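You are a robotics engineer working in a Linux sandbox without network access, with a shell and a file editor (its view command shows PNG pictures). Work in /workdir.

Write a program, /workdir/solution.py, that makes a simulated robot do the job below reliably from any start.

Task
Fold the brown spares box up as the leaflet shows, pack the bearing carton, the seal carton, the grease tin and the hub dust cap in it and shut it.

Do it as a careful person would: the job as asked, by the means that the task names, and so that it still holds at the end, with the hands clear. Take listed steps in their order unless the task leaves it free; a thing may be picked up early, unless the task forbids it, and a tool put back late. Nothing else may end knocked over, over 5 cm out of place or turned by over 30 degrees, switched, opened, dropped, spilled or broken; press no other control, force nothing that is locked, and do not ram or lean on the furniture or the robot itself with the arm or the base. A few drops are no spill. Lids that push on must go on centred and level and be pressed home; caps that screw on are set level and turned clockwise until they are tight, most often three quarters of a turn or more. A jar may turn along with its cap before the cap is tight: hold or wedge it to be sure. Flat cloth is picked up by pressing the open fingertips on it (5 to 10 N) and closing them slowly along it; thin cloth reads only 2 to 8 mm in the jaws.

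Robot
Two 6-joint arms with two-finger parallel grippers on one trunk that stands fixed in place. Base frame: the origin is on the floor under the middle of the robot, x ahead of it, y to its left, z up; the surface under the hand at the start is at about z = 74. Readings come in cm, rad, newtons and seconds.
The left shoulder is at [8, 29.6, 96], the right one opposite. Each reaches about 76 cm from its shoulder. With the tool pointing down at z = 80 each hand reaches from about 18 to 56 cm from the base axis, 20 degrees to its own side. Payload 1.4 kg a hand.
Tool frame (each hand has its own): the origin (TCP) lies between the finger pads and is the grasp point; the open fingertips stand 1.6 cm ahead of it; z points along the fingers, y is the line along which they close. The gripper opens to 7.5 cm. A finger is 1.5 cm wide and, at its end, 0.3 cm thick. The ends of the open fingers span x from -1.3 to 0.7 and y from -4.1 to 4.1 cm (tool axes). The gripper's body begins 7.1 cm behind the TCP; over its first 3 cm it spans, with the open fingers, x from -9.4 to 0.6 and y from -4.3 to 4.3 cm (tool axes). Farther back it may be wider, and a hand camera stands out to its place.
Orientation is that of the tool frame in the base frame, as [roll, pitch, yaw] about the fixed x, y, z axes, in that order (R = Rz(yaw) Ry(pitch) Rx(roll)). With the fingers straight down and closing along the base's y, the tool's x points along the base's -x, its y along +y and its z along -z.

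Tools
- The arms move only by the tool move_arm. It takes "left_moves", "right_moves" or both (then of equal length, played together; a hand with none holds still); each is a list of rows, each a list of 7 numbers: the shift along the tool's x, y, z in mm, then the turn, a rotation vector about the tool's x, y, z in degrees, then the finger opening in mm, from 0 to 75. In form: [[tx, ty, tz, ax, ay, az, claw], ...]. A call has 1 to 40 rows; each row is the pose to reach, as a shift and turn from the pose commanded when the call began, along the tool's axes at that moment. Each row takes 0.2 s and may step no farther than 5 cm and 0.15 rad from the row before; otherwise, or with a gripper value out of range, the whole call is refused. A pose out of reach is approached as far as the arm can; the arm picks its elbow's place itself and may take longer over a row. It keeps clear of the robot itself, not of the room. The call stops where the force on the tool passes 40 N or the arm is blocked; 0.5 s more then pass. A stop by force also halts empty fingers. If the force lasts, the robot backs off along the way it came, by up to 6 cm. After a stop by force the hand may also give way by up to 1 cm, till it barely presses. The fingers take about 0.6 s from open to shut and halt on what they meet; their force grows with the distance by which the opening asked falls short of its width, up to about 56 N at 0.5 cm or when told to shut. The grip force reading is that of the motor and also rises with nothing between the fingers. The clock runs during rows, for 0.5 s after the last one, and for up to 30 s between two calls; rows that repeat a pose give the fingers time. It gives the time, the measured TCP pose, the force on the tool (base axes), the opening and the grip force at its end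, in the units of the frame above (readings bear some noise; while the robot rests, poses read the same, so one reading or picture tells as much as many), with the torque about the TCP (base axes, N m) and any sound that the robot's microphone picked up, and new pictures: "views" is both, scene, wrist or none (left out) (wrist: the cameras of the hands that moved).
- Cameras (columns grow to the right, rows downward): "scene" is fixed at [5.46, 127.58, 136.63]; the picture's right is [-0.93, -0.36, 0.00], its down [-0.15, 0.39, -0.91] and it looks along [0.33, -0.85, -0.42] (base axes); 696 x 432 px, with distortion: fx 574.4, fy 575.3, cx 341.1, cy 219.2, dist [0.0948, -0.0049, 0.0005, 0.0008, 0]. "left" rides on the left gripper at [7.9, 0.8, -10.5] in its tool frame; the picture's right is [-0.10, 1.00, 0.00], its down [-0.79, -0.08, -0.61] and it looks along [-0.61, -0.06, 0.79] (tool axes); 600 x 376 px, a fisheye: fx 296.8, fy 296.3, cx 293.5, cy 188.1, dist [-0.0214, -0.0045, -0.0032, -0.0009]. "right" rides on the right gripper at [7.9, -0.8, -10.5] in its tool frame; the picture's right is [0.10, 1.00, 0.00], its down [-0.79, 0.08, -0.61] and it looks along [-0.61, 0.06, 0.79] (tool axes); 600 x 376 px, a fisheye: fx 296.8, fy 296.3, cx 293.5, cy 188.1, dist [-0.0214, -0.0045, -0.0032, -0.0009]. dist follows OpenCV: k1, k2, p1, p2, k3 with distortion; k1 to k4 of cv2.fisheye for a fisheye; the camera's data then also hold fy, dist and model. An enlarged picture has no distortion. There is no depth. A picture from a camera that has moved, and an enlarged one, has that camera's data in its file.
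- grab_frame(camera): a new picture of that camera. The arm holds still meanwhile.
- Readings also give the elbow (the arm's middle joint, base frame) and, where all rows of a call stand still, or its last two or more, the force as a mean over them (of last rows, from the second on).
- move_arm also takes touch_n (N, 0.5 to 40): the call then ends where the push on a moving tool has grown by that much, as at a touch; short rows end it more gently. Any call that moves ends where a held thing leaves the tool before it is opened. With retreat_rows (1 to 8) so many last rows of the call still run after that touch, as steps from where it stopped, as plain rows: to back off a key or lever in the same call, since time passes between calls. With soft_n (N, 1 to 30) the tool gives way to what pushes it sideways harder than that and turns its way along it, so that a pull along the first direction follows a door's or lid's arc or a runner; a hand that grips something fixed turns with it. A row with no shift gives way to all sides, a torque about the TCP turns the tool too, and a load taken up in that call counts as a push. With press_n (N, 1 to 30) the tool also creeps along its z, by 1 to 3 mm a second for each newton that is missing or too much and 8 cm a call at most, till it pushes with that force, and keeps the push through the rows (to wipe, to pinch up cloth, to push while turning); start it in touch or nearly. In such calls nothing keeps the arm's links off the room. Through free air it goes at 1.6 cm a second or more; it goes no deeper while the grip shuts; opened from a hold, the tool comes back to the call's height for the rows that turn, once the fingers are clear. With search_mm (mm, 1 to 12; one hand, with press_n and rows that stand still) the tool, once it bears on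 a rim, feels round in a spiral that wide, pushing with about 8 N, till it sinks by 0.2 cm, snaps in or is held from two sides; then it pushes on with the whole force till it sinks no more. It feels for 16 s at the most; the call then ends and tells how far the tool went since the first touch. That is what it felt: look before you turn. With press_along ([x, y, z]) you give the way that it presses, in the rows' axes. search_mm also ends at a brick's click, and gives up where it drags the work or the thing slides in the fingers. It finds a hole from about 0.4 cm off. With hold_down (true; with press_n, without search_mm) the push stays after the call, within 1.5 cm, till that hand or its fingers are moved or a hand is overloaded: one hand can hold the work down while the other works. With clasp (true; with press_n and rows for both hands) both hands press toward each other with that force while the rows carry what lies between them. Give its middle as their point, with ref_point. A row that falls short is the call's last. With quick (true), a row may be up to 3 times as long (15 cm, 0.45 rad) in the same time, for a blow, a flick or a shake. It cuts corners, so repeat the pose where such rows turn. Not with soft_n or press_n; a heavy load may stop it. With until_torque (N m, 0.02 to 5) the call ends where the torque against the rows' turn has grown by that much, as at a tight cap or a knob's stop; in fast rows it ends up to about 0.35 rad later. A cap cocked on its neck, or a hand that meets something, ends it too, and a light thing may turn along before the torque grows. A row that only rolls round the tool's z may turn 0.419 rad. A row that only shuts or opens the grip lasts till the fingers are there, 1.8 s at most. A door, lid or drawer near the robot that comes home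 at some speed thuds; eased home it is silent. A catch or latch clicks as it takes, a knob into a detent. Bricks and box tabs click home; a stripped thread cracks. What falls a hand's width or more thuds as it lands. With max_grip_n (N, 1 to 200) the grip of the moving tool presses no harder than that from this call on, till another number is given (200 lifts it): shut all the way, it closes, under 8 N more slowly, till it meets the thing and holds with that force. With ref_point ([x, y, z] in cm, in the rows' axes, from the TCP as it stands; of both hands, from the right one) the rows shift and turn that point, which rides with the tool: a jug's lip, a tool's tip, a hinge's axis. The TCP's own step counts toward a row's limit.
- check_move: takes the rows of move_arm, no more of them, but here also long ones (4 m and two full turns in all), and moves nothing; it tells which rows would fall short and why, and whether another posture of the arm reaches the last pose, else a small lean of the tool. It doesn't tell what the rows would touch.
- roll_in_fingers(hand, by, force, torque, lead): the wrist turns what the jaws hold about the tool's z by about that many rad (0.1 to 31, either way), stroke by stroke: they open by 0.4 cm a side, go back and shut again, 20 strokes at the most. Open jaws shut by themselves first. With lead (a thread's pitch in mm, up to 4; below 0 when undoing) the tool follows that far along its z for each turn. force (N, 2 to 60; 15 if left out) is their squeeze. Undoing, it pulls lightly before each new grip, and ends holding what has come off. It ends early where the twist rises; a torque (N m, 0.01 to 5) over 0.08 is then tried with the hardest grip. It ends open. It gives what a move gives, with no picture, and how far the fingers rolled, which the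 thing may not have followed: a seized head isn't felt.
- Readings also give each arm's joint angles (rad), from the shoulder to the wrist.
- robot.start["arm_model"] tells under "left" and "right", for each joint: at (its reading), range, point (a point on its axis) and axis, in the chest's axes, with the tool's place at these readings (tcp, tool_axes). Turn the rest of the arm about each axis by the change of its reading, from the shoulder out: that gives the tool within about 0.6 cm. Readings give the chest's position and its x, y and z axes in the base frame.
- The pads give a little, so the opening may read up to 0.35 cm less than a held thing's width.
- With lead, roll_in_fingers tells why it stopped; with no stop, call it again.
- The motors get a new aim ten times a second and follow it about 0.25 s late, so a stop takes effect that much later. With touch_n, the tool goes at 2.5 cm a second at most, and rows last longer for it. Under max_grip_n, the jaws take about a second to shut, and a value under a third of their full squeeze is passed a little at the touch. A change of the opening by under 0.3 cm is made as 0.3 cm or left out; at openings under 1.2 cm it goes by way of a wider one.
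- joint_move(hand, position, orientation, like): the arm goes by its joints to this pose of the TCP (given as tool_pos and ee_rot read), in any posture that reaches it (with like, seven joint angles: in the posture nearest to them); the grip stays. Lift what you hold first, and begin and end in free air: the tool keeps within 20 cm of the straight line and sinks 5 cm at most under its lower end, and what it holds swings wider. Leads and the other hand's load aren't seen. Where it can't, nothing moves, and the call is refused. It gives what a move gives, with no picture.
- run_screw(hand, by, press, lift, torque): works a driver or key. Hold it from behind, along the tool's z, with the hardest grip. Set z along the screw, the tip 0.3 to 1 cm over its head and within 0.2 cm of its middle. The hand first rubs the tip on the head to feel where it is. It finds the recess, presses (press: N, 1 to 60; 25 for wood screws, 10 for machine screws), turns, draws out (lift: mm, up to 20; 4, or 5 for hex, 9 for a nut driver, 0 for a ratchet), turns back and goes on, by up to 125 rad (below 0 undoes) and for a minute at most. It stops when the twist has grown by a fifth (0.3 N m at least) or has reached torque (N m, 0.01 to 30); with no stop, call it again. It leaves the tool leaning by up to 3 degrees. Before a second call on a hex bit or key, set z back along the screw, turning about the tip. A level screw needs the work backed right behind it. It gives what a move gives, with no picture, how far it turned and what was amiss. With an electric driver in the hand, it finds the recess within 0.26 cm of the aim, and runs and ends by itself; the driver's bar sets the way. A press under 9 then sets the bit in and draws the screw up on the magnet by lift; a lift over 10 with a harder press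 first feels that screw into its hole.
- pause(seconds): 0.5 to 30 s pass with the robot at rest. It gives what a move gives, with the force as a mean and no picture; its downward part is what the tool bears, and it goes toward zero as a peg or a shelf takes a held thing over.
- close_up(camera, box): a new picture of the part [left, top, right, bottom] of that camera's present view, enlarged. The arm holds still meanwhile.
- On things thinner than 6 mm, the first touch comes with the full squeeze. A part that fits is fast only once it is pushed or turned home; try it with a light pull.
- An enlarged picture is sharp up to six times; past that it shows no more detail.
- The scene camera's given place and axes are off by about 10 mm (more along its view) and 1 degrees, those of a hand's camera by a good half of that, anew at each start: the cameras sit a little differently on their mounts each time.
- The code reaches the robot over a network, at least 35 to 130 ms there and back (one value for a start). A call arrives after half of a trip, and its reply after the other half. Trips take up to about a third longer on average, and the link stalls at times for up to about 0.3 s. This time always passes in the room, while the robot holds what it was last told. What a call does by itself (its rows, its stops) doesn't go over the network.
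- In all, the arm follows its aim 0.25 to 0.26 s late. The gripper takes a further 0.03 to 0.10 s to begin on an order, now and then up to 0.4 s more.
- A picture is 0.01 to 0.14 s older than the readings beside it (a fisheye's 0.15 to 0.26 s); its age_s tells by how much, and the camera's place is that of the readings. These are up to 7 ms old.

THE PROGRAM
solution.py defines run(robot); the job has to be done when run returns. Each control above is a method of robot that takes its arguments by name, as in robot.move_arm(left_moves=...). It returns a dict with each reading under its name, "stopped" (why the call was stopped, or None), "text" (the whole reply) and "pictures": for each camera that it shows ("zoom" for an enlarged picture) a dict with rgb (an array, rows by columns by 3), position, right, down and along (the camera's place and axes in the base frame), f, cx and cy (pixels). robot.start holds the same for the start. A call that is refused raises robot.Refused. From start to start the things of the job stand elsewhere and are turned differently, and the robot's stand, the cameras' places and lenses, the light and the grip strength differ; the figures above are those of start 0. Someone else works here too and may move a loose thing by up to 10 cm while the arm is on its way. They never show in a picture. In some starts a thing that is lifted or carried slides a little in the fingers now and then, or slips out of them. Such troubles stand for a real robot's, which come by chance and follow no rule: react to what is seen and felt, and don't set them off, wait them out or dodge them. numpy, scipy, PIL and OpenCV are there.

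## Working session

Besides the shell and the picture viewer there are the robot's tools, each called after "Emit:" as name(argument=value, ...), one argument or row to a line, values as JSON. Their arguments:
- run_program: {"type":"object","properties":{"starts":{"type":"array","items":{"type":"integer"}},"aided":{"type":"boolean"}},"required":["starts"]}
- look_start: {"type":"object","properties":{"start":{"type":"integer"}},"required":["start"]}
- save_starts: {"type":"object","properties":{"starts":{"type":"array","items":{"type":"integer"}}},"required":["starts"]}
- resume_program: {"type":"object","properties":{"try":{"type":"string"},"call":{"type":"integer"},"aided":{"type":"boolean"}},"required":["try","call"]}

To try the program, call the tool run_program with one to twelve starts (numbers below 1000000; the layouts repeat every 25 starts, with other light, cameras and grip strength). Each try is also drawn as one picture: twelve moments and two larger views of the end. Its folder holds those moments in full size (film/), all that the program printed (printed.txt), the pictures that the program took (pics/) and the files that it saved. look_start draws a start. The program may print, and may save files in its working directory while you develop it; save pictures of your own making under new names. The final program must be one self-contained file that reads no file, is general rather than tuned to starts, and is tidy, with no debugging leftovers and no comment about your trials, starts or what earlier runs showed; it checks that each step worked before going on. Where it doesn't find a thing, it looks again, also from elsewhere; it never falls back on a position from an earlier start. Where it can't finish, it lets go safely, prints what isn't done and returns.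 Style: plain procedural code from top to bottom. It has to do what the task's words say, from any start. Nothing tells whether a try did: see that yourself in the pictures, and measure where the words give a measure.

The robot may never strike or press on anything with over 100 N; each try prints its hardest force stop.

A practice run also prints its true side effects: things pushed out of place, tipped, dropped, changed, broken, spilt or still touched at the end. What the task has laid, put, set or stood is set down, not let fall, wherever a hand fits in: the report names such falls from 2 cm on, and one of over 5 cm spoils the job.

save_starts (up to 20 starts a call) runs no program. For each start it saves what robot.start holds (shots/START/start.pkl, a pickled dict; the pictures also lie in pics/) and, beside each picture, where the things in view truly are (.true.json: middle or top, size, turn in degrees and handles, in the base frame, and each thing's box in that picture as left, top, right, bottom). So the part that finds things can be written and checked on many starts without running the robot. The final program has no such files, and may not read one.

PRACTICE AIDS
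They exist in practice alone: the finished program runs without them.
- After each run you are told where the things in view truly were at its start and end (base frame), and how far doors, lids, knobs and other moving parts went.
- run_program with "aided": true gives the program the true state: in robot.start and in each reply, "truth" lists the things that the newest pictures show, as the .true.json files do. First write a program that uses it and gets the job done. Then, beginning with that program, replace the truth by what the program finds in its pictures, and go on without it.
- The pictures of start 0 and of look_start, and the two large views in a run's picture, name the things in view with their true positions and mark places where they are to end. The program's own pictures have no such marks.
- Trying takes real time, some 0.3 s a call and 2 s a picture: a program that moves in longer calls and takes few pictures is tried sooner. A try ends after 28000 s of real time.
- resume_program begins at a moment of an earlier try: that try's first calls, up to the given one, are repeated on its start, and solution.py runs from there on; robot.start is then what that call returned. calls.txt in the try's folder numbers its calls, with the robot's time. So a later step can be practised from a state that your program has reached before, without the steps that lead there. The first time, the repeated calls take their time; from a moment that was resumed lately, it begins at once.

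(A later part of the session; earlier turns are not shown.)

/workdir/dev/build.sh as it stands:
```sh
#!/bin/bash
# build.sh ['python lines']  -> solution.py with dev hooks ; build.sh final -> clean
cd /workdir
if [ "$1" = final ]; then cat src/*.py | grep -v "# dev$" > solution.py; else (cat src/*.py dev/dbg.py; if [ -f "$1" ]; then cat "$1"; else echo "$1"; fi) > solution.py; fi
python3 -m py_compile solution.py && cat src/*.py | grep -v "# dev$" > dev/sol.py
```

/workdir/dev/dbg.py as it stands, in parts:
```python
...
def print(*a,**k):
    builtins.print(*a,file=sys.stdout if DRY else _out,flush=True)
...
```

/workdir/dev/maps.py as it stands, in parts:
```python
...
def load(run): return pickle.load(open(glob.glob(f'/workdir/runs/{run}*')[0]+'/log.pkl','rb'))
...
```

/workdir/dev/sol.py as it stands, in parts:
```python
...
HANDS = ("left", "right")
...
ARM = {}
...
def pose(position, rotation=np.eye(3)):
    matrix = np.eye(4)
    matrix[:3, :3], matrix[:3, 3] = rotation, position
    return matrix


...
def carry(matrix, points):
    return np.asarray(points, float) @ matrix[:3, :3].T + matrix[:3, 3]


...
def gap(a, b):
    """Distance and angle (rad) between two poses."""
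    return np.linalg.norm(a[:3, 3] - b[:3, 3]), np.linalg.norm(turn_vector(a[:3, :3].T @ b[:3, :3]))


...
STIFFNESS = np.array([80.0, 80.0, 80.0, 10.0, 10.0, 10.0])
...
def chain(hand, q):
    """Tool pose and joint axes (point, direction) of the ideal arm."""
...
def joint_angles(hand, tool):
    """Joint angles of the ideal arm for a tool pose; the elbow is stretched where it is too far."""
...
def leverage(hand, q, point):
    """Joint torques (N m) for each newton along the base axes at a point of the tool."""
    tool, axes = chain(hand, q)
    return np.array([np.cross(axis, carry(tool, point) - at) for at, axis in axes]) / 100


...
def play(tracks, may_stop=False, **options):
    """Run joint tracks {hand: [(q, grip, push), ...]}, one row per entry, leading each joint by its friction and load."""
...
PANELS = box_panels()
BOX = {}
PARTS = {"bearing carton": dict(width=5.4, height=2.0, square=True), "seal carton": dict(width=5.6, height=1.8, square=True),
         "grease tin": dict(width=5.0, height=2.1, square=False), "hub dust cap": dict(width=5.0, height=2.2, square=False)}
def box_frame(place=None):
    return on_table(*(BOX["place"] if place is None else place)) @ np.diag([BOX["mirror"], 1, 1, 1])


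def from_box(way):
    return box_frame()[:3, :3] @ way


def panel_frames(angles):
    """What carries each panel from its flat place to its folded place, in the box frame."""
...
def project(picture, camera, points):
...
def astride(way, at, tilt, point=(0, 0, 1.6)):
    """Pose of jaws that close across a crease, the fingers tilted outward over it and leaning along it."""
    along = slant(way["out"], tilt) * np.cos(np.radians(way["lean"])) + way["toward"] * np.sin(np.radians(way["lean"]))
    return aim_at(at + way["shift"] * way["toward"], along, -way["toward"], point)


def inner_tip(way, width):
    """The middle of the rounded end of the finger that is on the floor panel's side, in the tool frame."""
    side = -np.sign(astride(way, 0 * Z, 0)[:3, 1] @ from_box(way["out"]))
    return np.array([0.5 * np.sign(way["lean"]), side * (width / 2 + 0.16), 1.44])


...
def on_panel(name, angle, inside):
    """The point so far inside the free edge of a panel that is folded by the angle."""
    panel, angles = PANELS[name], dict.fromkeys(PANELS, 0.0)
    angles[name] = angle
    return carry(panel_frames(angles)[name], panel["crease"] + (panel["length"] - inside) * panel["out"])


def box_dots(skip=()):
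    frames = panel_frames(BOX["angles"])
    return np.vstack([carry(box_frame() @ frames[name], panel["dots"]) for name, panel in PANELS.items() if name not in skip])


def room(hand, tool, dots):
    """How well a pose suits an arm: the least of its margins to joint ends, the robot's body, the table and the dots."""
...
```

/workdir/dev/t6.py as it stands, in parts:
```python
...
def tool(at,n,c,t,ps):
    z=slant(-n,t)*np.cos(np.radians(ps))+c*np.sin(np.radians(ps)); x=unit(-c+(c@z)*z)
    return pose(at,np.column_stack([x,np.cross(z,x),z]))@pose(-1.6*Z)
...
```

```bash
cd /workdir && dev/build.sh '' && grep -n -vE '^    check|^  survey|^  grip' runs/059_start7/out.txt | sed -n '20,110p' | cut -c1-210
```

```text
27:  slide right (-10.4, 26) 1
28:[133] t292 the near side wall: 42.8,-2.4,136 err 0.0,0.0,-0.6 sh 0.98 nFe=0(0) nBe=4(0) nS=0(0)
29:  way near side right [0, -1] 0 -4 5.6
31:    (145) pinched: box 44.1,-2.4,136 nS=58 | r tip(8.4 4.2 0.2) F(-1 -1 -11) o4.81
32:[151] t327 the near side wall: 42.9,-2.3,136 err 0.1,0.1,-0.6 sh 0.98 nFe=0(0) nBe=4(0) nS=23(27)
33:  way near side right [0, -1] 15 0 3.3
35:    (160) hard: box 44.3,-2.7,136 nFe=-31 nBe=-31 nS=149 | r tip(4.9 0.2 1.1) F(-6 -1 -21) o0.21
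36:[166] t366 the near side wall: 42.4,-2.2,137 err 0.1,0.1,-0.3 sh 0.98 nFe=-17(-14) nBe=-14(-14) nS=87(88)
37:  way far side right [0, -1] 0 -4 5.6
39:    (178) pinched: box 43.6,-2.3,137 fS=59 | r tip(-8.1 4.0 0.1) F(-0 -1 -12) o4.84
40:[184] t402 the far side wall: 42.3,-2.3,137 err 0.0,0.0,-0.6 sh 0.99 fFe=1(1) fBe=1(0) fS=26(26)
41:  way far side right [0, -1] 15 -4 2.7
43:    (193) hard: box 43.6,-2.2,137 fFe=-43 fBe=-44 fS=152 | r tip(-4.6 3.5 1.3) F(3 -1 -24) o0.23
44:[199] t442 the far side wall: 42.9,-2.7,137 err 0.1,0.1,-0.6 sh 0.98 fFe=-20(-21) fBe=-20(-21) fS=90(89)
45:  way wall top left [-1, 0] 20 -2 3.1
47:cut short: stopped in row 3 (left hand): the arm was blocked (hand on something outside); the commanded pose is now the measured one
48:Trying again: a move was cut short: stopped in row 3 (left hand): the arm was blocked (hand on something outside); the commanded pose is now the measured one.
49:[214] t470 lifting the inner wall: 42.3,-3.0,137 err -0.1,-0.1,-0.1 sh 0.97 inn=-0(0)
50:  way wall top left [-1, 0] 20 -2 3.1
52:cut short: stopped in row 6 (left hand): the arm was blocked (hand on something outside); the commanded pose is now the measured one
53:Trying again: a move was cut short: stopped in row 6 (left hand): the arm was blocked (hand on something outside); the commanded pose is now the measured one.
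54:[230] t501 lifting the inner wall: 41.6,-3.8,137 err -0.1,-0.1,-0.7 sh 0.97 inn=-2(0)
55:  way wall top left [-1, 0] 10 -2 4.8
57:    (242) pinched: box 43.1,-3.6,138 top=8 inn=56 | l tip(2.1 -14.4 0.1) F(0 0 -12) o5.04
58:[247] t536 lifting the inner wall: 41.8,-3.5,137 err 0.0,0.0,-0.7 sh 0.97 inn=22(24)
59:  way near side left [0, 1] 0 0 6.0
60:  way far side right [0, -1] 15 -4 5.0
62:[257] t562 the ears: 40.1,4.1,166 err -0.0,0.2,-0.5 sh 0.98 nFe=-17(-14) fFe=-22(-20) nBe=-15(-14) fBe=-23(-21)
64:  ear near back ear left -1 162
65:    (267) ear: box 41.4,3.9,166 nBe=162 | l tip(7.9 5.9 3.9) F(-0 1 -1) o0.21
66:  ear near front ear left -1 152
67:    (272) ear: box 41.4,3.9,166 nFe=152 nBe=95 | l tip(7.1 -5.6 3.6) F(-0 -1 0) o0.21
68:  ear far front ear left 1 152
69:    (277) ear: box 41.4,4.0,165 tilt 1 fFe=152 | l tip(-6.9 -4.7 4.0) F(-0 -0 1) o0.21
70:[283] t647 the ears: 40.2,4.3,166 err 0.1,0.3,0.5 sh 0.98 nFe=80(80) fFe=80(80) nBe=90(95) fBe=-22(-21)
72:  ear far back ear right 1 162
73:    (293) ear: box 41.1,4.3,164 tilt 1 nBe=95 fBe=152 | r tip(-6.6 6.1 4.6) F(-1 -3 -0) o0.23
74:[299] t694 the ears: 39.7,4.4,163 err -0.1,0.1,-0.7 sh 0.98 nFe=80(80) fFe=81(80) nBe=90(95) fBe=89(89)
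76:    (313) front up: box 41.2,4.8,164 nFe=90 fFe=90 nBe=95 nS=83 fS=84 F=90 inn=16 | l tip(-0.0 -8.5 9.8) F(0 3 4) o0.21
77:[319] t739 the front wall: 39.9,4.6,164 err 0.1,-0.2,-0.1 sh 0.99 F=43(43) inn=52(51)
79:    (330) pinched: box 41.2,4.8,164 nFe=90 fFe=90 nBe=95 F=91 top=57 inn=122 | l tip(4.4 -8.9 2.6) F(-0 -0 -9) o0.83
80:  ~ 334 heard: click, click
81:    (335) cycle 7.5: box 41.2,4.8,164 nFe=90 fFe=90 nBe=95 F=90 top=83 inn=96 | l tip(-5.8 -8.9 5.2) F(0 0 -24) o1.3
82:[342] t789 the front wall: 40.0,5.0,164 err 0.2,0.2,-0.1 sh 0.98 F=101(90) inn=94(97)
83:  way near side left [0, 1] -15 4 3.4
84:  way far side left [0, 1] 30 0 4.8
86:[352] t815 the far lid wing: 30.6,18.2,-133 err -0.1,0.4,0.5 sh 0.98 F=101(90) fW=3(0)
87:  way far lid wing left [0, 1] 20 0 4.0
89:cut short: stopped in row 3 (left hand): the arm was blocked (hand on something outside); the commanded pose is now the measured one
90:Trying again: a move was cut short: stopped in row 3 (left hand): the arm was blocked (hand on something outside); the commanded pose is now the measured one.
91:[367] t846 the far lid wing: 30.3,18.1,-135 err -0.1,0.3,0.3 sh 0.97 F=101(90) fW=6(0)
92:  way far lid wing left [0, 1] 20 0 4.0
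94:cut short: stopped in row 3 (left hand): the arm was blocked (hand on something outside); the commanded pose is now the measured one
95:Trying again: a move was cut short: stopped in row 3 (left hand): the arm was blocked (hand on something outside); the commanded pose is now the measured one.
96:[382] t879 the far lid wing: 29.9,18.3,-135 err -0.2,0.5,0.5 sh 0.97 F=101(90) fW=7(0)
97:  way far lid wing left [0, 1] 20 0 4.0
99:cut short: stopped in row 3 (left hand): the arm was blocked (hand on something outside); the commanded pose is now the measured one
100:Trying again: a move was cut short: stopped in row 3 (left hand): the arm was blocked (hand on something outside); the commanded pose is now the measured one.
101:[397] t910 the far lid wing: 29.7,18.3,-136 err -0.2,0.5,0.1 sh 0.97 F=101(90) fW=5(1)
102:  way far lid wing left [0, 1] 20 0 4.0
104:cut short: stopped in row 3 (left hand): the arm was blocked (hand on something outside); the commanded pose is now the measured one
105:Trying again: a move was cut short: stopped in row 3 (left hand): the arm was blocked (hand on something outside); the commanded pose is now the measured one.
106:[412] t942 the far lid wing: 29.5,18.2,-137 err -0.0,0.4,0.1 sh 0.98 F=101(90) fW=6(2)
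107:  way far lid wing left [0, 1] 20 0 4.0
109:cut short: stopped in row 3 (left hand): the arm was blocked (hand on something outside); the commanded pose is now the measured one
110:Trying again: a move was cut short: stopped in row 3 (left hand): the arm was blocked (hand on something outside); the commanded pose is now the measured one.
111:[427] t974 the far lid wing: 29.3,18.4,-138 err 0.0,0.4,0.4 sh 0.98 F=101(90) fW=7(2)
112:  way far lid wing left [0, 1] 20 0 4.0
114:cut short: stopped in row 3 (left hand): the arm was blocked (hand on something outside); the commanded pose is now the measured one
115:Trying again: a move was cut short: stopped in row 3 (left hand): the arm was blocked (hand on something outside); the commanded pose is now the measured one.
116:[442] t1005 the far lid wing: 28.9,18.4,-138 err -0.1,0.3,0.4 sh 0.97 F=101(90) fW=10(2)
117:  way near side left [0, 1] -15 4 1.6
118:  way far side left [0, 1] 0 0 6.0
120:[452] t1029 the far lid wing: 30.2,18.2,-134 err -0.3,0.6,-0.1 sh 0.97 F=101(90) fW=10(2)
121:  way far lid wing left [0, 1] 20 0 4.0
123:cut short: stopped in row 3 (left hand): the arm was blocked (hand on something outside); the commanded pose is now the measured one
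124:Trying again: a move was cut short: stopped in row 3 (left hand): the arm was blocked (hand on something outside); the commanded pose is now the measured one.
125:[467] t1060 the far lid wing: 29.9,18.1,-135 err -0.2,0.4,-0.1 sh 0.97 F=101(90) fW=10(3)
126:Not finished: the far lid wing could not be done.
127:    (470) end: box 31.5,17.7,-135 nBe=94 F=90 top=82 |
128:calls 470 t 1068 cpu 48
```

```bash
cd /workdir && dev/L 059_start7 200 210; echo; dev/L 059_start7 215 226; echo; dev/L 059_start7 231 244; echo; dev/L 059_start7 353 363; echo ; dev/L 059_start7 136 147
```

```text
200 t446 r 14 tip -13.4 36.2 23.8 aim -13.5 35.9 24.0 rot 1 -0 0 F 6 2 -5 o 3.51 q -0.35 0.05 1.72 1.34 1.61 0.01 
201 t449 l 13 tip 1.4 -17.1 5.6 aim 1.5 -17.1 5.3 rot -0 0 -0 F 10 6 1 o 7.46 q 0.33 0.97 1.06 0.79 1.33 -0.37 
203 t450 l 3 tip 1.7 -17.0 1.1 aim 1.5 -17.1 1.0 rot 0 -1 0 F -1 0 4 o 7.46 q 0.33 1.03 1.13 0.67 1.33 -0.36 
204 t453 l 10 tip 2.0 -17.2 -0.0 aim 1.5 -17.1 0.3 rot -2 -1 0 F -0 -0 20 o 7.46 q 0.35 1.04 1.17 0.62 1.40 -0.36 
205 t455 l 6 tip 2.0 -16.9 -0.1 aim 1.5 -16.8 0.4 rot -1 -1 0 F -4 -2 21 o 6.37 q 0.35 1.03 1.18 0.61 1.39 -0.36 
206 t456 l 2 tip 2.2 -16.5 0.0 aim 1.5 -17.0 0.6 rot 1 -1 0 F -3 -7 24 o 6.32 q 0.39 0.99 1.26 0.54 1.47 -0.35 
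207 t458 l 3 tip 1.7 -17.2 1.3 aim 1.5 -16.9 1.1 rot -0 -0 1 F -1 -1 1 o 5.62 q 0.43 0.93 1.35 0.44 1.61 -0.35 stopped in row 3 (left hand): the arm was blocked (hand on s
208 t460 l 6 tip 3.6 -15.9 3.7 aim 3.1 -16.2 4.9 rot 0 -2 -0 F -8 -3 -2 o 7.15 q 0.44 0.83 1.42 0.50 1.62 -0.34 
209 t461 l 5 tip 3.5 -15.8 8.5 aim 3.1 -16.2 9.9 rot 0 -2 -0 F 1 -1 -4 o 7.15 q 0.44 0.76 1.33 0.66 1.62 -0.34 
210 t462 l 0 tip 3.6 -16.0 9.1 aim 3.1 -16.2 9.9 rot 0 -2 0 F 0 0 -3 o 7.15 q 0.44 0.75 1.33 0.67 1.62 -0.34 

215 t475 r 19 tip -13.0 35.4 23.6 aim -13.4 35.4 24.0 rot -0 -0 0 F 6 1 -4 o 3.51 q -0.35 0.04 1.74 1.33 1.60 0.02 
216 t478 l 13 tip 1.5 -17.1 5.6 aim 1.5 -17.1 5.3 rot -0 0 -0 F 11 6 1 o 7.46 q 0.33 0.94 1.12 0.75 1.33 -0.35 
218 t479 l 3 tip 1.7 -17.0 1.1 aim 1.5 -17.1 1.0 rot 0 -0 0 F 0 0 4 o 7.46 q 0.34 1.01 1.18 0.64 1.33 -0.35 
219 t482 l 10 tip 2.1 -17.1 -0.1 aim 1.5 -17.1 0.3 rot -1 -1 -0 F -4 -1 21 o 7.44 q 0.36 1.01 1.23 0.58 1.40 -0.35 
220 t484 l 6 tip 2.0 -17.1 -0.1 aim 1.5 -16.8 0.4 rot -1 -1 0 F -3 -2 20 o 6.58 q 0.36 1.01 1.23 0.58 1.40 -0.35 
221 t485 l 2 tip 2.2 -16.6 0.0 aim 1.5 -16.9 0.7 rot 0 -1 -0 F -4 -9 22 o 6.5 q 0.40 0.96 1.31 0.51 1.48 -0.34 
222 t486 l 3 tip 2.2 -16.4 0.5 aim 1.5 -16.8 1.1 rot 1 -1 -0 F -4 -8 23 o 6.42 q 0.44 0.92 1.39 0.43 1.60 -0.34 
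223 t489 l 6 tip 1.8 -17.4 1.7 aim 1.5 -16.7 1.6 rot -1 -0 0 F -0 0 0 o 5.15 q 0.50 0.88 1.46 0.33 1.79 -0.35 stopped in row 6 (left hand): the arm was blocked (hand on s
224 t490 l 6 tip 3.7 -15.4 4.1 aim 3.2 -15.8 5.1 rot 0 -2 -0 F -7 -3 -3 o 6.66 q 0.53 0.78 1.54 0.39 1.81 -0.34 
225 t492 l 5 tip 3.4 -15.4 9.0 aim 3.2 -15.8 10.1 rot 0 -2 -0 F 1 0 -4 o 6.66 q 0.52 0.70 1.46 0.54 1.80 -0.34 
226 t493 l 0 tip 3.6 -15.5 9.5 aim 3.2 -15.8 10.1 rot 0 -2 -0 F -2 0 -3 o 6.66 q 0.52 0.69 1.46 0.55 1.80 -0.34 

231 t506 r 19 tip -12.5 34.2 23.6 aim -13.1 34.4 24.0 rot -1 0 1 F 6 0 -4 o 3.51 q -0.34 0.03 1.76 1.32 1.59 0.01 
232 t510 l 16 tip 1.5 -17.2 5.6 aim 1.5 -17.1 5.2 rot 0 0 0 F 12 6 0 o 7.46 q 0.38 1.15 0.70 1.12 1.40 -0.33 
234 t511 l 3 tip 1.7 -17.1 1.1 aim 1.5 -17.1 0.9 rot 0 -0 0 F -1 -0 4 o 7.46 q 0.38 1.19 0.80 0.98 1.40 -0.33 
235 t513 l 10 tip 1.7 -17.2 -0.1 aim 1.5 -17.1 0.2 rot -2 -1 -0 F 0 -1 20 o 7.46 q 0.40 1.19 0.86 0.92 1.46 -0.33 
236 t515 l 6 tip 1.6 -17.1 -0.1 aim 1.5 -16.8 0.3 rot -1 -1 -0 F -4 -3 20 o 6.63 q 0.40 1.19 0.86 0.92 1.46 -0.32 
237 t516 l 2 tip 1.8 -16.6 0.1 aim 1.5 -16.9 0.6 rot -0 -1 -0 F -5 -9 22 o 6.58 q 0.44 1.12 0.98 0.83 1.54 -0.30 
238 t518 l 3 tip 1.9 -16.5 0.5 aim 1.5 -16.8 1.0 rot 0 -1 -0 F -3 -8 23 o 6.5 q 0.49 1.07 1.08 0.75 1.67 -0.28 
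239 t520 l 6 tip 1.9 -16.6 0.9 aim 1.5 -16.6 1.5 rot 0 -1 -0 F 1 -6 21 o 5.85 q 0.54 1.04 1.16 0.67 1.84 -0.26 
240 t522 l 7 tip 1.6 -16.5 1.7 aim 1.5 -16.3 2.4 rot -0 -0 0 F -1 -3 20 o 5.17 q 0.66 1.05 1.24 0.53 2.21 -0.23 
241 t524 l 7 tip 1.6 -16.0 2.3 aim 1.5 -16.1 2.7 rot 1 0 -0 F -2 1 16 o 5.04 q 0.74 1.11 1.27 0.43 2.50 -0.23 
243 t527 l 13 tip 1.3 -18.8 5.6 aim 1.5 -18.1 5.2 rot -1 1 1 F 12 4 0 o 6.53 q 0.44 1.02 0.96 0.88 1.68 -0.30 
244 t531 l 15 tip 13.2 4.6 23.8 aim 13.1 4.5 23.9 rot 0 -0 0 F -7 -1 3 o 6.53 q 0.87 0.17 1.58 1.00 1.53 0.01 

353 t819 r 17 tip 42.4 36.2 24.0 aim 42.6 36.7 24.0 rot 1 1 1 F -4 4 3 o 0.0 q -0.34 0.02 1.75 1.32 1.59 0.01 
354 t824 l 22 tip -10.3 25.9 5.8 aim -10.0 25.3 5.4 rot 1 1 0 F 7 -13 -1 o 6.5 q 0.36 1.15 0.71 0.92 1.34 -0.33 
356 t826 l 3 tip -10.0 25.0 1.3 aim -10.0 25.3 1.1 rot -0 -0 0 F -1 0 3 o 6.5 q 0.36 1.20 0.80 0.82 1.34 -0.33 
357 t828 l 10 tip -10.1 24.8 -0.2 aim -10.0 25.3 0.4 rot -1 1 -0 F 0 3 21 o 6.5 q 0.38 1.20 0.85 0.77 1.40 -0.33 
358 t830 l 6 tip -9.8 24.8 -0.1 aim -9.7 25.3 0.4 rot -1 1 0 F -0 1 20 o 5.17 q 0.38 1.19 0.86 0.77 1.40 -0.33 
359 t831 l 2 tip -9.3 24.6 -0.1 aim -10.1 25.3 0.6 rot -2 -1 -0 F -8 3 22 o 5.12 q 0.41 1.14 0.96 0.69 1.47 -0.32 
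360 t833 l 3 tip -9.9 25.0 1.0 aim -10.0 25.3 1.0 rot -0 -1 0 F -1 -1 0 o 4.76 q 0.45 1.07 1.08 0.58 1.60 -0.32 stopped in row 3 (left hand): the arm was blocked (hand on s
361 t835 l 7 tip -8.6 23.1 3.4 aim -9.0 23.6 4.7 rot -2 -0 -1 F -3 9 -2 o 6.29 q 0.47 0.97 1.16 0.63 1.61 -0.33 
362 t837 l 5 tip -8.6 23.3 8.2 aim -9.0 23.6 9.7 rot -2 -0 -1 F 0 1 -3 o 6.29 q 0.46 0.92 1.05 0.79 1.61 -0.32 
363 t837 l 0 tip -8.8 23.3 9.0 aim -9.0 23.6 9.7 rot -2 0 -0 F -1 4 -3 o 6.29 q 0.46 0.91 1.05 0.80 1.61 -0.32 

137 t302 r 3 tip 11.0 4.2 1.0 aim 10.9 4.0 0.9 rot 0 -0 -0 F -1 0 3 o 7.28 q 0.93 0.95 1.28 0.86 1.66 0.14 
138 t304 r 10 tip 11.2 4.3 -0.1 aim 10.9 4.0 0.2 rot 1 -2 -0 F 0 2 23 o 7.25 q 0.91 0.97 1.30 0.83 1.60 0.13 
139 t306 r 6 tip 11.1 4.3 -0.1 aim 10.6 4.0 0.2 rot 0 -1 -0 F 2 0 21 o 6.55 q 0.91 0.96 1.30 0.82 1.60 0.13 
140 t307 r 2 tip 10.8 4.4 0.1 aim 10.7 4.0 0.5 rot 0 0 -0 F 9 -4 23 o 6.53 q 0.87 0.95 1.32 0.81 1.53 0.09 
141 t308 r 3 tip 10.6 4.4 0.5 aim 10.6 4.0 0.9 rot 1 1 -0 F 10 -3 23 o 6.47 q 0.81 0.94 1.32 0.82 1.40 0.03 
142 t310 r 6 tip 10.6 4.4 1.0 aim 10.4 4.0 1.5 rot 2 0 0 F 9 0 25 o 6.06 q 0.75 0.98 1.28 0.87 1.23 -0.04 
143 t312 r 7 tip 10.5 4.3 1.7 aim 10.0 4.0 2.4 rot 1 0 0 F 6 2 18 o 4.89 q 0.63 1.09 1.17 0.99 0.90 -0.22 
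144 t314 r 7 tip 10.0 4.2 2.3 aim 10.1 4.0 2.5 rot 1 1 0 F 4 6 15 o 4.81 q 0.55 1.28 0.93 1.25 0.65 -0.44 
146 t317 r 9 tip 11.0 4.2 1.7 aim 11.0 4.0 1.6 rot 0 -0 -0 F -2 -7 11 o 4.76 q 0.70 1.00 1.27 0.89 1.05 -0.11 
147 t319 r 8 tip 12.5 4.2 4.5 aim 12.0 4.0 5.1 rot 1 -1 0 F -0 0 -4 o 6.27 q 0.85 0.88 1.26 0.94 1.38 0.06 
```

```bash
cd /workdir && cat > /tmp/blk.py <<'E'
import sys,glob,pickle,numpy as np
sys.path.insert(0,'/workdir/dev')
from sol import *
rows=[];bl=[]
for run in ['058_start8','059_start4','059_start7','059_start12']:
    d=pickle.load(open(f'/workdir/runs/{run}/log.pkl','rb')); ARM.update(d['ARM'])
    for e in d['log']:
        r=e['r']
        if e['name']!='move_arm': continue
        for h in HANDS:
            if e['args'].get(h+'_moves'):
                T=pose(r[h+"_tool_pos"], Rotation.from_euler("xyz", r[h+"_ee_rot"]).as_matrix())
                C=e['cmd'][h]; dq=joint_angles(h,C)-joint_angles(h,T)
                dist,ang=gap(T,C)
                row=(run[-7:],e['n'],h[0],len(e['args'][h+'_moves']),round(dist,2),round(np.degrees(ang),1),np.round(dq,3),r['stopped'])
                (bl if r['stopped'] else rows).append(row)
rows.sort(key=lambda x:-x[4])
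for x in rows[:14]: print(*x[:-1])
print()
rows.sort(key=lambda x:-x[5])
for x in rows[:8]: print(*x[:-1])
print()
for x in bl: print(*x[:-1],x[-1][:60])
E
python3 /tmp/blk.py
```

```text
_start8 396 l 6 14.9 22.6 [ 0.051  0.137  0.123  0.116 -0.125  0.038]
_start8 395 l 3 14.77 21.9 [ 0.063  0.124  0.153  0.09  -0.092  0.028]
_start7 359 l 2 14.63 23.0 [ 0.047  0.151  0.105  0.142 -0.028 -0.004]
_start7 374 l 2 14.6 23.0 [ 0.047  0.152  0.101  0.144 -0.031  0.013]
_start7 459 l 2 14.6 23.1 [ 0.048  0.152  0.1    0.148 -0.027  0.009]
_start4 312 r 3 14.58 23.2 [ 0.054  0.152  0.096  0.144 -0.085  0.017]
_start4 408 r 6 14.56 23.6 [ 0.042  0.144  0.097  0.153 -0.117  0.026]
_start7 389 l 2 14.52 22.8 [ 0.047  0.146  0.111  0.138 -0.026  0.008]
_start7 404 l 2 14.5 23.3 [ 0.044  0.152  0.096  0.154 -0.03   0.004]
_start7 222 l 3 14.46 23.8 [ 0.049  0.14   0.1    0.167 -0.072  0.035]
_start7 419 l 2 14.46 23.2 [ 0.046  0.153  0.095  0.153 -0.025  0.004]
_start7 434 l 2 14.42 23.1 [ 0.046  0.148  0.102  0.149 -0.019  0.007]
_start4 407 r 3 14.41 23.5 [ 0.051  0.148  0.095  0.152 -0.095  0.017]
start12 314 l 3 14.41 23.8 [ 0.046  0.142  0.099  0.166 -0.071  0.011]

_start4 434 l 17 5.16 27.4 [ 0.153  0.004 -0.057  0.239  0.4    0.31 ]
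_start4 418 l 17 5.07 26.7 [ 0.153 -0.007 -0.059  0.232  0.401  0.297]
_start4 400 l 17 4.87 25.9 [ 0.16  -0.014 -0.073  0.23   0.403  0.287]
_start4 385 l 17 4.76 24.9 [ 0.165 -0.025 -0.076  0.221  0.397  0.276]
start12 239 r 29 11.97 24.1 [ 0.018  0.121  0.05   0.058 -0.379  0.084]
_start7 192 r 29 12.15 24.0 [ 0.019  0.128  0.041  0.04  -0.386  0.089]
_start4 432 l 19 8.75 24.0 [-0.072  0.473 -0.356  0.236 -0.045  0.12 ]
start12 331 l 6 14.26 23.9 [ 0.033  0.142  0.089  0.173 -0.107  0.021]

_start8 107 l 3 0.5 0.1 [ 0.005  0.015  0.001 -0.015  0.004  0.005] stopped in row 2 (left hand): the force on the tool passed i
_start8 219 r 6 6.74 2.1 [ 0.009  0.114  0.066 -0.171  0.034  0.015] stopped in row 3 (right hand): the force on the tool passed 
_start8 413 l 28 15.21 26.8 [ 0.035  0.114  0.091  0.23  -0.29   0.131] stopped in row 28 (left hand): the arm was blocked; the comm
_start8 486 r 9 4.1 8.1 [-0.014  0.035  0.036  0.024 -0.109  0.012] stopped in row 9 (right hand): the held thing left the tool;
_start4 279 r 7 2.86 1.9 [ 0.015  0.068  0.013 -0.064  0.025  0.005] stopped in row 7 (right hand): the held thing left the tool;
_start4 313 r 6 15.78 25.6 [ 0.045  0.154  0.1    0.171 -0.142  0.031] stopped in row 6 (right hand): the arm was blocked (hand on 
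_start4 330 r 3 15.84 26.0 [ 0.056  0.159  0.098  0.177 -0.114  0.019] stopped in row 3 (right hand): the arm was blocked (hand on 
_start4 347 r 3 15.79 25.6 [ 0.056  0.158  0.103  0.169 -0.11   0.019] stopped in row 3 (right hand): the arm was blocked (hand on 
_start4 362 r 3 15.65 25.3 [ 0.057  0.158  0.102  0.163 -0.111  0.019] stopped in row 3 (right hand): the arm was blocked (hand on 
_start4 377 r 3 15.58 25.2 [ 0.056  0.155  0.106  0.162 -0.104  0.015] stopped in row 3 (right hand): the arm was blocked (hand on 
_start4 392 r 3 15.49 25.2 [ 0.057  0.16   0.096  0.167 -0.103  0.019] stopped in row 3 (right hand): the arm was blocked (hand on 
_start4 410 r 7 9.69 15.5 [ 0.005  0.103  0.054  0.085 -0.155  0.03 ] stopped in row 7 (right hand): the held thing left the tool;
_start4 425 r 28 14.59 26.4 [ 0.038  0.127  0.068  0.23  -0.256  0.091] stopped in row 28 (right hand): the arm was blocked; the com
_start7 207 l 3 15.81 26.0 [ 0.053  0.154  0.105  0.183 -0.092  0.03 ] stopped in row 3 (left hand): the arm was blocked (hand on s
_start7 223 l 6 15.56 26.2 [ 0.045  0.148  0.097  0.194 -0.135  0.034] stopped in row 6 (left hand): the arm was blocked (hand on s
_start7 360 l 3 16.46 26.4 [ 0.057  0.167  0.104  0.178 -0.087  0.011] stopped in row 3 (left hand): the arm was blocked (hand on s
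_start7 375 l 3 16.46 26.3 [ 0.058  0.166  0.105  0.177 -0.086  0.019] stopped in row 3 (left hand): the arm was blocked (hand on s
_start7 390 l 3 16.46 26.5 [ 0.057  0.163  0.108  0.179 -0.091  0.019] stopped in row 3 (left hand): the arm was blocked (hand on s
_start7 405 l 3 16.37 26.7 [ 0.055  0.166  0.098  0.19  -0.088  0.015] stopped in row 3 (left hand): the arm was blocked (hand on s
_start7 420 l 3 16.41 26.8 [ 0.056  0.164  0.102  0.188 -0.088  0.015] stopped in row 3 (left hand): the arm was blocked (hand on s
_start7 435 l 3 16.32 26.6 [ 0.057  0.164  0.102  0.187 -0.079  0.017] stopped in row 3 (left hand): the arm was blocked (hand on s
_start7 460 l 3 16.5 26.7 [ 0.057  0.168  0.099  0.187 -0.093  0.017] stopped in row 3 (left hand): the arm was blocked (hand on s
start12 107 l 3 1.02 0.9 [-0.004  0.025  0.006 -0.025  0.003  0.01 ] stopped in row 2 (left hand): the force on the tool passed i
start12 254 l 3 15.61 25.8 [ 0.054  0.153  0.102  0.18  -0.111  0.029] stopped in row 3 (left hand): the arm was blocked (hand on s
start12 315 l 6 15.44 25.3 [ 0.04   0.153  0.102  0.174 -0.106  0.02 ] stopped in row 6 (left hand): the arm was blocked (hand on s
```

```bash
cd /workdir
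cat > /tmp/cand.py <<'E'
import sys,glob,pickle,numpy as np
sys.path.insert(0,'/workdir/dev')
from sol import *
d=pickle.load(open(f'/workdir/runs/059_start7/marks.pkl','rb'))
def lead(hand,tool,push,touch):
    q=joint_angles(hand,tool@ARM[hand]['warp']); l=leverage(hand,q,touch)@push/STIFFNESS
    return gap(chain(hand,q)[0],chain(hand,q+l)[0])[0]
for n,name,place in ((352,'far lid wing',None),(352,'near lid wing',None),(199,'wall top',None),(199,'wall top',(40,4.5,167)),(133,'near side',None),(166,'far side',None),(352,'lid flap',(39,2.5,202))):
    m=d['marks'][n]; ARM.update(m['ARM']); BOX.update(m['BOX']); PARTS.update(m['PARTS'])
    if place: BOX['place']=np.array(place,float)
    print(name,BOX['place'].round(1))
    length, edge, start = PANELS[name]["length"], on_panel(name, 0, 0), on_panel(name, 0, 3.5)
    spots=[(on_panel(name, 57, length / 2), 57), (start + 5 * Z, -5), (start, -5)]
    out=PANELS[name]['out']; dots=box_dots(skip=(name,'inner wall')); res=[]
    for hand, toward, lean, shift in product(HANDS, (np.cross(out, Z), np.cross(Z, out)), (0,10,-10,15,20), (0,2,-2,4,-4)):
        way = dict(hand=hand, out=out, toward=toward, lean=lean, shift=shift)
        ms=[room(hand,astride(way,at,tilt),dots) for at,tilt in spots]
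        if min(ms)>0:
            res.append((round(lead(hand,astride(way,start,15),-26*Z-7*from_box(out),inner_tip(way,5)),1),hand,toward[:2].tolist(),lean,shift,np.round(ms,1)))
    res.sort(key=lambda r:r[0])
    for r in res[:7]: print('   ',*r)
E
python3 /tmp/cand.py
```

```text
far lid wing [ 30.6  18.2 226.6]
    13.8 left [0.0, 1.0] 10 -4 [8.1 4.1 6.9]
    14.9 left [0.0, 1.0] 15 -4 [ 7.5 11.3 12.8]
    15.4 left [0.0, 1.0] 15 -2 [7.8 5.3 7.8]
    16.2 left [0.0, 1.0] 20 -4 [ 3.9 16.4  8.6]
    16.7 left [0.0, 1.0] 20 -2 [ 5.3 12.2  9.9]
    17.2 left [0.0, 1.0] 20 0 [7.4 6.6 8.8]
near lid wing [ 30.6  18.2 226.6]
    11.3 left [0.0, 1.0] 10 -4 [ 6.1 11.8 11.8]
    12.1 left [0.0, 1.0] 15 -4 [ 7.1 11.2 11.2]
    12.8 left [0.0, 1.0] 15 -2 [ 7.9 12.6 12.6]
    13.1 left [0.0, 1.0] 20 -4 [ 3.2 10.6  8.4]
    13.5 left [0.0, 1.0] 15 0 [ 2.1 12.3 14.1]
    13.8 left [0.0, 1.0] 20 -2 [ 5.  12.   9.6]
    14.5 left [0.0, 1.0] 20 0 [ 7.6 13.5 13.5]
wall top [ 42.9  -2.7 136.6]
    13.9 left [-1.0, 0.0] 10 -4 [ 7.  10.2 12.2]
    14.4 left [-1.0, 0.0] 10 -2 [6.2 3.8 6.6]
    15.1 left [-1.0, 0.0] 15 -4 [ 5.4 15.5 17.1]
    15.6 left [-1.0, 0.0] 15 -2 [ 5.4 11.1 12.9]
    16.1 left [-1.0, 0.0] 15 0 [4.4 5.1 7.6]
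    16.4 left [-1.0, 0.0] 20 -4 [ 2.9 19.8 16.2]
    16.9 left [-1.0, 0.0] 20 -2 [ 5.3 16.3 17.7]
wall top [ 40.    4.5 167. ]
    6.8 left [-1.0, 0.0] 0 -4 [ 7.4 13.  12.7]
    7.3 left [-1.0, 0.0] 0 -2 [ 3.9 14.9 14.7]
    7.5 left [-1.0, 0.0] 10 -4 [ 7.  10.7 10.6]
    8.1 left [-1.0, 0.0] 10 -2 [ 6.2 12.6 12.6]
    8.5 left [-1.0, 0.0] 15 -4 [5.4 9.7 9.7]
    8.7 left [-1.0, 0.0] 10 0 [ 1.5 14.5 14.5]
    9.0 left [-1.0, 0.0] 15 -2 [ 5.4 11.6 11.6]
near side [ 42.8  -2.4 135.6]
    8.8 right [0.0, -1.0] 0 -4 [6.4 7.  6.6]
    9.4 right [0.0, -1.0] 0 -2 [3.4 8.3 8. ]
    9.6 right [0.0, -1.0] 10 -4 [9.3 5.3 5.2]
    10.2 right [0.0, -1.0] 10 -2 [9.2 6.7 6.6]
    10.5 right [0.0, -1.0] 15 -4 [9.1 4.6 4.6]
    10.8 right [0.0, -1.0] 10 0 [9.3 8.1 8. ]
    11.1 right [0.0, -1.0] 15 -2 [9.1 6.  6. ]
far side [ 42.4  -2.2 136.9]
    11.5 right [0.0, -1.0] 0 -4 [ 9.2  7.4 10.9]
    12.0 right [0.0, -1.0] 0 -2 [9.3 1.3 4.5]
    13.0 right [0.0, -1.0] 10 -4 [ 9.2 15.7 19.2]
    13.5 right [0.0, -1.0] 10 -2 [ 9.2 14.  16.5]
    13.9 right [0.0, -1.0] 10 0 [ 9.2 10.2 12.1]
    14.2 right [0.0, -1.0] 15 -4 [ 9.  19.4 20.9]
    14.5 right [0.0, -1.0] 10 2 [9.2 3.5 6.5]
lid flap [ 39.    2.5 202. ]
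    10.1 right [-1.0, 0.0] -10 -4 [4.6 3.6 7.1]
    10.4 right [-1.0, 0.0] 0 -4 [ 8.1 11.8 15.3]
    10.9 right [-1.0, 0.0] 0 -2 [ 7.9  9.9 13.4]
    11.5 right [-1.0, 0.0] 0 0 [ 7.9  7.4 10.5]
    11.9 right [-1.0, 0.0] 10 -4 [ 7.9 18.8 19. ]
    12.4 right [-1.0, 0.0] 10 -2 [ 7.9 17.6 20.8]
    12.9 right [-1.0, 0.0] 10 0 [ 8.  16.1 19.6]
```

```bash
cd /workdir && grep -vE '^    check|^  survey|^  grip|^cut short' runs/059_start12/out.txt | sed -n '30,80p' | cut -c1-150; cat dev/maps.py
```

```text
[180] t399 the near side wall: 42.3,-3.4,137 err -0.1,-0.1,0.1 sh 0.95 nFe=-1(0) nBe=1(0) nS=0(0)
  way near side right [0, -1] 0 -4 5.6
    (192) pinched: box 43.4,-3.1,137 nS=59 | r tip(8.4 4.0 0.2) F(-1 -1 -11) o4.83
[198] t435 the near side wall: 42.3,-3.3,137 err -0.0,-0.1,0.4 sh 0.96 nFe=-0(0) nBe=4(0) nS=29(27)
  way near side right [0, -1] 15 4 2.9
    (207) hard: box 43.5,-3.2,136 nFe=-33 nBe=-34 nS=150 | r tip(4.8 -4.1 1.1) F(-6 1 -22) o0.22
[213] t475 the near side wall: 42.3,-3.4,137 err 0.0,-0.1,0.0 sh 0.96 nFe=-13(-16) nBe=-16(-16) nS=88(88)
  way far side right [0, -1] 0 -4 5.6
    (225) pinched: box 43.5,-3.3,138 fS=60 | r tip(-8.2 4.2 0.1) F(-0 -1 -12) o4.83
[231] t512 the far side wall: 42.5,-3.5,137 err 0.1,-0.1,-0.4 sh 0.96 fFe=-0(0) fBe=4(0) fS=22(26)
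  way far side right [0, -1] 15 -4 2.5
    (240) hard: box 43.7,-3.2,137 fFe=-45 fBe=-46 fS=153 | r tip(-4.7 3.6 1.3) F(3 -1 -24) o0.22
[246] t552 the far side wall: 43.0,-4.0,136 err 0.1,-0.2,0.0 sh 0.96 fFe=-21(-22) fBe=-21(-22) fS=92(90)
  way wall top left [-1, 0] 20 -2 2.9
Trying again: a move was cut short: stopped in row 3 (left hand): the arm was blocked (hand on something outside); the commanded pose is now the measu
[261] t582 lifting the inner wall: 42.3,-4.6,137 err 0.1,-0.0,0.5 sh 0.95 inn=-6(0)
  way wall top left [-1, 0] 20 -2 2.9
    (273) pinched: box 43.5,-4.3,137 fS=89 top=10 inn=53 | l tip(2.3 -14.3 0.1) F(0 0 -12) o5.06
[278] t617 lifting the inner wall: 42.5,-4.4,137 err 0.1,-0.1,0.3 sh 0.96 inn=12(23)
  way wall top left [-1, 0] 20 -2 2.9
[293] t648 lifting the inner wall: 42.7,-4.1,137 err 0.0,-0.0,0.3 sh 0.96 inn=14(25)
  way wall top left [-1, 0] 20 -2 2.9
[306] t675 lifting the inner wall: 43.0,-3.9,137 err 0.2,0.0,0.3 sh 0.96 inn=13(26)
  way wall top left [-1, 0] 20 -2 2.9
Trying again: a move was cut short: stopped in row 6 (left hand): the arm was blocked (hand on something outside); the commanded pose is now the measu
[322] t705 lifting the inner wall: 42.7,-3.8,137 err 0.1,0.1,-0.1 sh 0.96 inn=11(26)
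  way wall top left [-1, 0] 20 -2 2.9
[336] t734 lifting the inner wall: 42.9,-3.6,137 err 0.1,-0.0,0.1 sh 0.96 inn=12(26)
  way wall top left [-1, 0] 20 -2 2.9
[348] t760 lifting the inner wall: 43.1,-3.2,137 err 0.1,0.1,0.1 sh 0.95 inn=11(26)
  way wall top left [-1, 0] 20 -2 2.9
[360] t786 lifting the inner wall: 43.3,-3.1,137 err 0.0,-0.1,-0.1 sh 0.95 inn=16(26)
  way wall top left [-1, 0] 20 -2 2.9
[372] t812 lifting the inner wall: 43.6,-2.7,137 err 0.1,0.0,-0.1 sh 0.95 inn=17(26)
Not finished: lifting the inner wall could not be done.
    (375) end: box 44.6,-2.6,138 fS=89 |
calls 375 t 821 cpu 42
"""offline: survey maps of a run"""
import sys,pickle,glob,numpy as np,cv2
sys.path.insert(0,'/workdir/dev')
import sol
from sol import *
def load(run): return pickle.load(open(glob.glob(f'/workdir/runs/{run}*')[0]+'/log.pkl','rb'))
def views_of(d,first,last):
    out=[]
    for h in HANDS: ARM[h]=dict(d['ARM'][h])
    for e in d['log']:
        if first<=e['n']<=last and e['name']=='grab_frame' and e['args']['camera'] in HANDS:
            h=e['args']['camera']; STATE['reading']=e['r'] if h+'_opening' in e['r'] else last_r
            BOX.update(e['box']); sol.snap=lambda hand:dict(e['r']['pictures'][h],camera=e['cams'][h])
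            out.append(plain_view(h))
        if 'time_s' in e['r']: last_r=e['r']
    return out
if __name__=='__main__':
    d=load(sys.argv[1]); V=views_of(d,int(sys.argv[2]),int(sys.argv[3]))
    xs, ys = np.arange(14, 90, 0.4), np.arange(-76, 76, 0.4)
    M=[part_maps(v,xs,ys,1.7) for v in V]
    free=sum(m['free'] for m in M); w=np.maximum(free,1)
    rgb=sum(top_view(v,xs,ys,TABLE+1.5)*m['free'][...,None] for v,m in zip(V,M))/w[...,None]
    g=lambda a:np.repeat(np.clip(a,0,1)[...,None]*255,3,2)
    S={k:blob_score(k,M,0.4) for k in PARTS}
    ims=[rgb,g(sum(m['thing'] for m in M)/w),g(sum(m['busy'] for m in M)/w+(free==0)*.5),g(S['hub dust cap']/1.5)]
    im=np.vstack([np.hstack([i[::-1,::-1] for i in ims[:2]]),np.hstack([i[::-1,::-1] for i in ims[2:]])]).astype(np.uint8)
    cv2.imwrite('/tmp/a.png',cv2.resize(im,None,fx=2,fy=2)[...,::-1])
```

```bash
cd /workdir && cat > dev/seen.py <<'E'
"""dev/seen.py run n : the views of a look with fitted (red) and true (green) outlines -> /tmp/a.png"""
import sys,pickle,glob,numpy as np,cv2
sys.path.insert(0,'/workdir/dev')
from sol import *
d=pickle.load(open(glob.glob(f'/workdir/runs/{sys.argv[1]}*')[0]+'/log.pkl','rb'))
rows=[]
for n in map(int,sys.argv[2:]):
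    s=[s for s in d['seen'] if s['kind']=='box' and s['n']==n][0]; BOX.update(s['before']); ims=[]
    for v in s['views']:
        im=v['rgb'].copy()
        for place,ang,col in ((s['place'],s['angles'],(255,0,0)),(s['true'][0],{**s['angles'],**s['true'][1]},(0,255,0))):
            if place is None: continue
            fr=panel_frames(ang)
            for k,p in PANELS.items():
                px=project(v,v['camera'],carry(box_frame(place)@fr[k],p['corners']))
                cv2.polylines(im,[np.clip(px*16,-9e4,9e4).astype(np.int32)],True,col,1,cv2.LINE_AA,4)
        ims.append(im[:390,60:740])
    rows.append(np.hstack(ims))
cv2.imwrite('/tmp/a.png',np.vstack(rows)[...,::-1])
E
python3 dev/seen.py 059_start12 348
```

```text
(no output)
```

View /tmp/a.png

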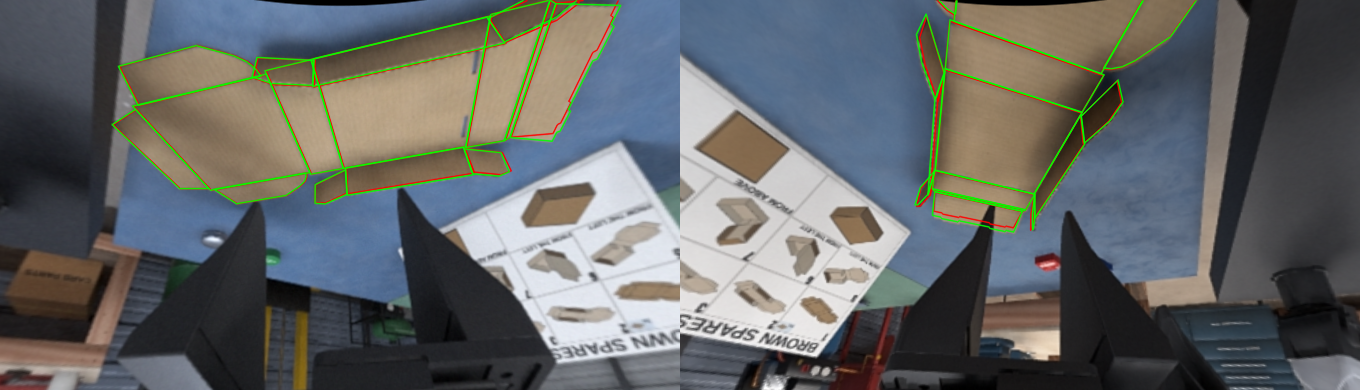

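```bash
cd /workdir && dev/L 059_start12 100 110 base; dev/L 058_start8 102 109 base; python3 - <<'E'
import pickle
for run in ('059_start12','058_start8'):
    d=pickle.load(open(f'/workdir/runs/{run}/log.pkl','rb'))
    for e in d['log']:
        if e['n']==107: print(e['r']['text'][:700]); print(e['args'])
E
```

```text
101 t220 l 6 tip 65.7 20.7 75.1 aim 65.7 21.0 74.7 rot -0 -0 -0 F -12 2 2 o 7.5 q 0.07 1.13 1.07 0.30 1.22 -0.39 
102 t224 l 5 tip 65.8 20.8 75.0 aim 65.7 21.0 74.7 rot 0 -0 0 F -6 1 2 o 5.46 q 0.07 1.14 1.05 0.31 1.22 -0.39 
103 t225 l 2 tip 65.0 20.9 76.2 aim 65.7 21.0 77.7 rot 0 2 0 F 4 0 -5 o 5.46 q 0.07 1.10 1.05 0.38 1.22 -0.39 
104 t229 l 16 tip 50.6 35.0 77.1 aim 51.3 35.0 78.2 rot -0 2 -0 F 7 0 -5 o 5.46 q -0.13 0.56 2.07 -0.16 1.56 0.05 
105 t230 l 3 tip 50.4 35.1 75.2 aim 51.3 35.0 75.7 rot -0 2 0 F 1 -0 2 o 5.46 q -0.13 0.61 2.09 -0.24 1.56 0.05 
106 t232 l 4 tip 51.0 35.3 74.9 aim 51.3 35.0 74.7 rot 0 0 0 F -4 -1 11 o 5.44 q -0.13 0.63 2.09 -0.29 1.57 0.05 
107 t233 l 3 tip 50.9 35.2 74.6 aim 51.3 35.0 74.7 rot 0 1 0 F -2 0 3 o 6.24 q -0.13 0.64 2.09 -0.29 1.57 0.05 stopped in row 2 (left hand): the force on the tool passed i
108 t235 l 6 tip 48.1 35.1 77.4 aim 48.3 35.0 77.7 rot 0 0 0 F 5 -0 -5 o 7.5 q -0.13 0.48 2.20 -0.24 1.57 0.05 
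109 t236 l 5 tip 48.5 35.4 82.6 aim 48.3 35.0 82.7 rot 0 -0 1 F -0 -0 -4 o 7.5 q -0.14 0.34 2.14 -0.05 1.57 0.05 
110 t237 l 0 tip 48.2 35.3 82.4 aim 48.3 35.0 82.7 rot -0 0 1 F -1 0 -5 o 7.5 q -0.13 0.34 2.14 -0.04 1.57 0.05 
102 t229 l 5 tip 68.3 37.9 75.3 aim 68.3 37.8 74.8 rot 0 -0 0 F -1 0 2 o 5.44 q -0.25 1.27 0.83 0.46 0.97 -0.73 
103 t230 l 2 tip 67.5 37.6 75.6 aim 68.3 37.8 77.8 rot -1 2 0 F 3 0 -5 o 5.44 q -0.25 1.25 0.83 0.52 0.97 -0.73 
104 t235 l 20 tip 50.4 37.9 77.1 aim 51.4 38.1 78.3 rot -0 2 -0 F 6 3 -5 o 5.42 q -0.17 0.53 2.23 -0.39 1.58 -0.04 
105 t236 l 3 tip 50.6 37.9 75.1 aim 51.4 38.1 75.8 rot -0 2 0 F 0 2 3 o 5.42 q -0.17 0.61 2.24 -0.48 1.58 -0.04 
106 t238 l 4 tip 51.2 38.0 75.0 aim 51.4 38.1 74.8 rot -0 -0 0 F -4 1 10 o 5.41 q -0.17 0.63 2.24 -0.53 1.58 -0.04 
107 t239 l 3 tip 50.9 38.1 74.5 aim 51.4 38.1 74.8 rot 0 1 0 F -0 0 1 o 6.21 q -0.17 0.64 2.24 -0.53 1.58 -0.04 stopped in row 2 (left hand): the force on the tool passed i
108 t241 l 6 tip 48.2 37.3 77.2 aim 48.1 37.5 77.2 rot 0 0 0 F 5 2 -4 o 7.5 q -0.16 0.48 2.36 -0.49 1.59 -0.03 
109 t242 l 5 tip 48.1 37.3 82.1 aim 48.1 37.5 82.2 rot 0 -0 0 F 0 0 -5 o 7.5 q -0.16 0.30 2.33 -0.29 1.59 -0.03 
time_s: 232.9
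left_tool_pos: [50.8, 35.43, 75.9]
left_ee_rot: [-3.096, 0.698, -2.948]
left_wrist_force: [-1.9, 0.0, 2.6]
left_torque: [0.17, 0.02, 0.1]
left_opening: 6.24
left_finger_force: 0.1
left_joint angles: [-0.127, 0.639, 0.0, 2.093, -0.29, 1.569, 0.051]
left_elbow: [23.61, 32.18, 117.21]
right_tool_pos: [29.36, -37.96, 100.09]
right_ee_rot: [3.133, 0.054, 2.758]
right_wrist_force: [0.2, 0.3, -0.2]
right_torque: [-0.01, 0.0, -0.03]
right_opening: 5.81
right_finger_force: 0.0
right_joint angles: [-0.34, 0.023, 0.0, 1.712, 1.353, 1.564, 0.044]
right_elbow: [8.52, -30.89, 122.39]
left joints allow a turn about the tool's z of: [2.094, -2.094]
chest position: [-0.01, -0.01, 96.01]
chest a
{'views': 'none', 'left_moves': [[-22.075194954391435, -1.515104980005404, -1.697313908963487, 0.2893501210526136, -3.874989301787327, -0.03613190536551068, 62.0], [-22.075194954391435, -1.515104980005404, -1.697313908963487, 0.2893501210526136, -3.8749893017873256, -0.03613190536550984, 62.0], [-22.075194954391435, -1.515104980005404, -1.697313908963487, 0.2893501210526136, -3.8749893017873256, -0.03613190536550984, 62.0]]}
time_s: 238.9
left_tool_pos: [49.35, 37.81, 75.1]
left_ee_rot: [3.091, 0.794, -3.025]
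left_wrist_force: [-0.5, 0.0, 0.6]
left_torque: [0.06, 0.01, 0.03]
left_opening: 6.21
left_finger_force: 0.0
left_joint angles: [-0.169, 0.642, 0.0, 2.236, -0.531, 1.585, -0.037]
left_elbow: [23.49, 33.02, 117.2]
right_tool_pos: [27.17, -37.68, 99.66]
right_ee_rot: [3.124, -0.05, 2.775]
right_wrist_force: [0.5, 0.1, 1.2]
right_torque: [-0.01, 0.03, 0.03]
right_opening: 7.5
right_finger_force: 0.0
right_joint angles: [-0.361, 0.035, 0.0, 1.735, 1.422, 1.553, 0.003]
right_elbow: [8.69, -31.0, 122.39]
left joints allow a turn about the tool's z of: [2.094, -2.094]
chest position: [-0.01, -0.01, 95.99]
chest ax
{'views': 'none', 'left_moves': [[-23.429591938804037, 0.8446275415471405, -0.02345367803592069, -0.16186652840010873, -4.189966788627023, -0.042711377070372765, 62.0], [-23.429591938804037, 0.8446275415471405, -0.02345367803592069, -0.16186652840010868, -4.189966788627019, -0.042711377070372356, 62.0], [-23.429591938804037, 0.8446275415471405, -0.02345367803592069, -0.16186652840010868, -4.189966788627019, -0.042711377070372356, 62.0]]}
```

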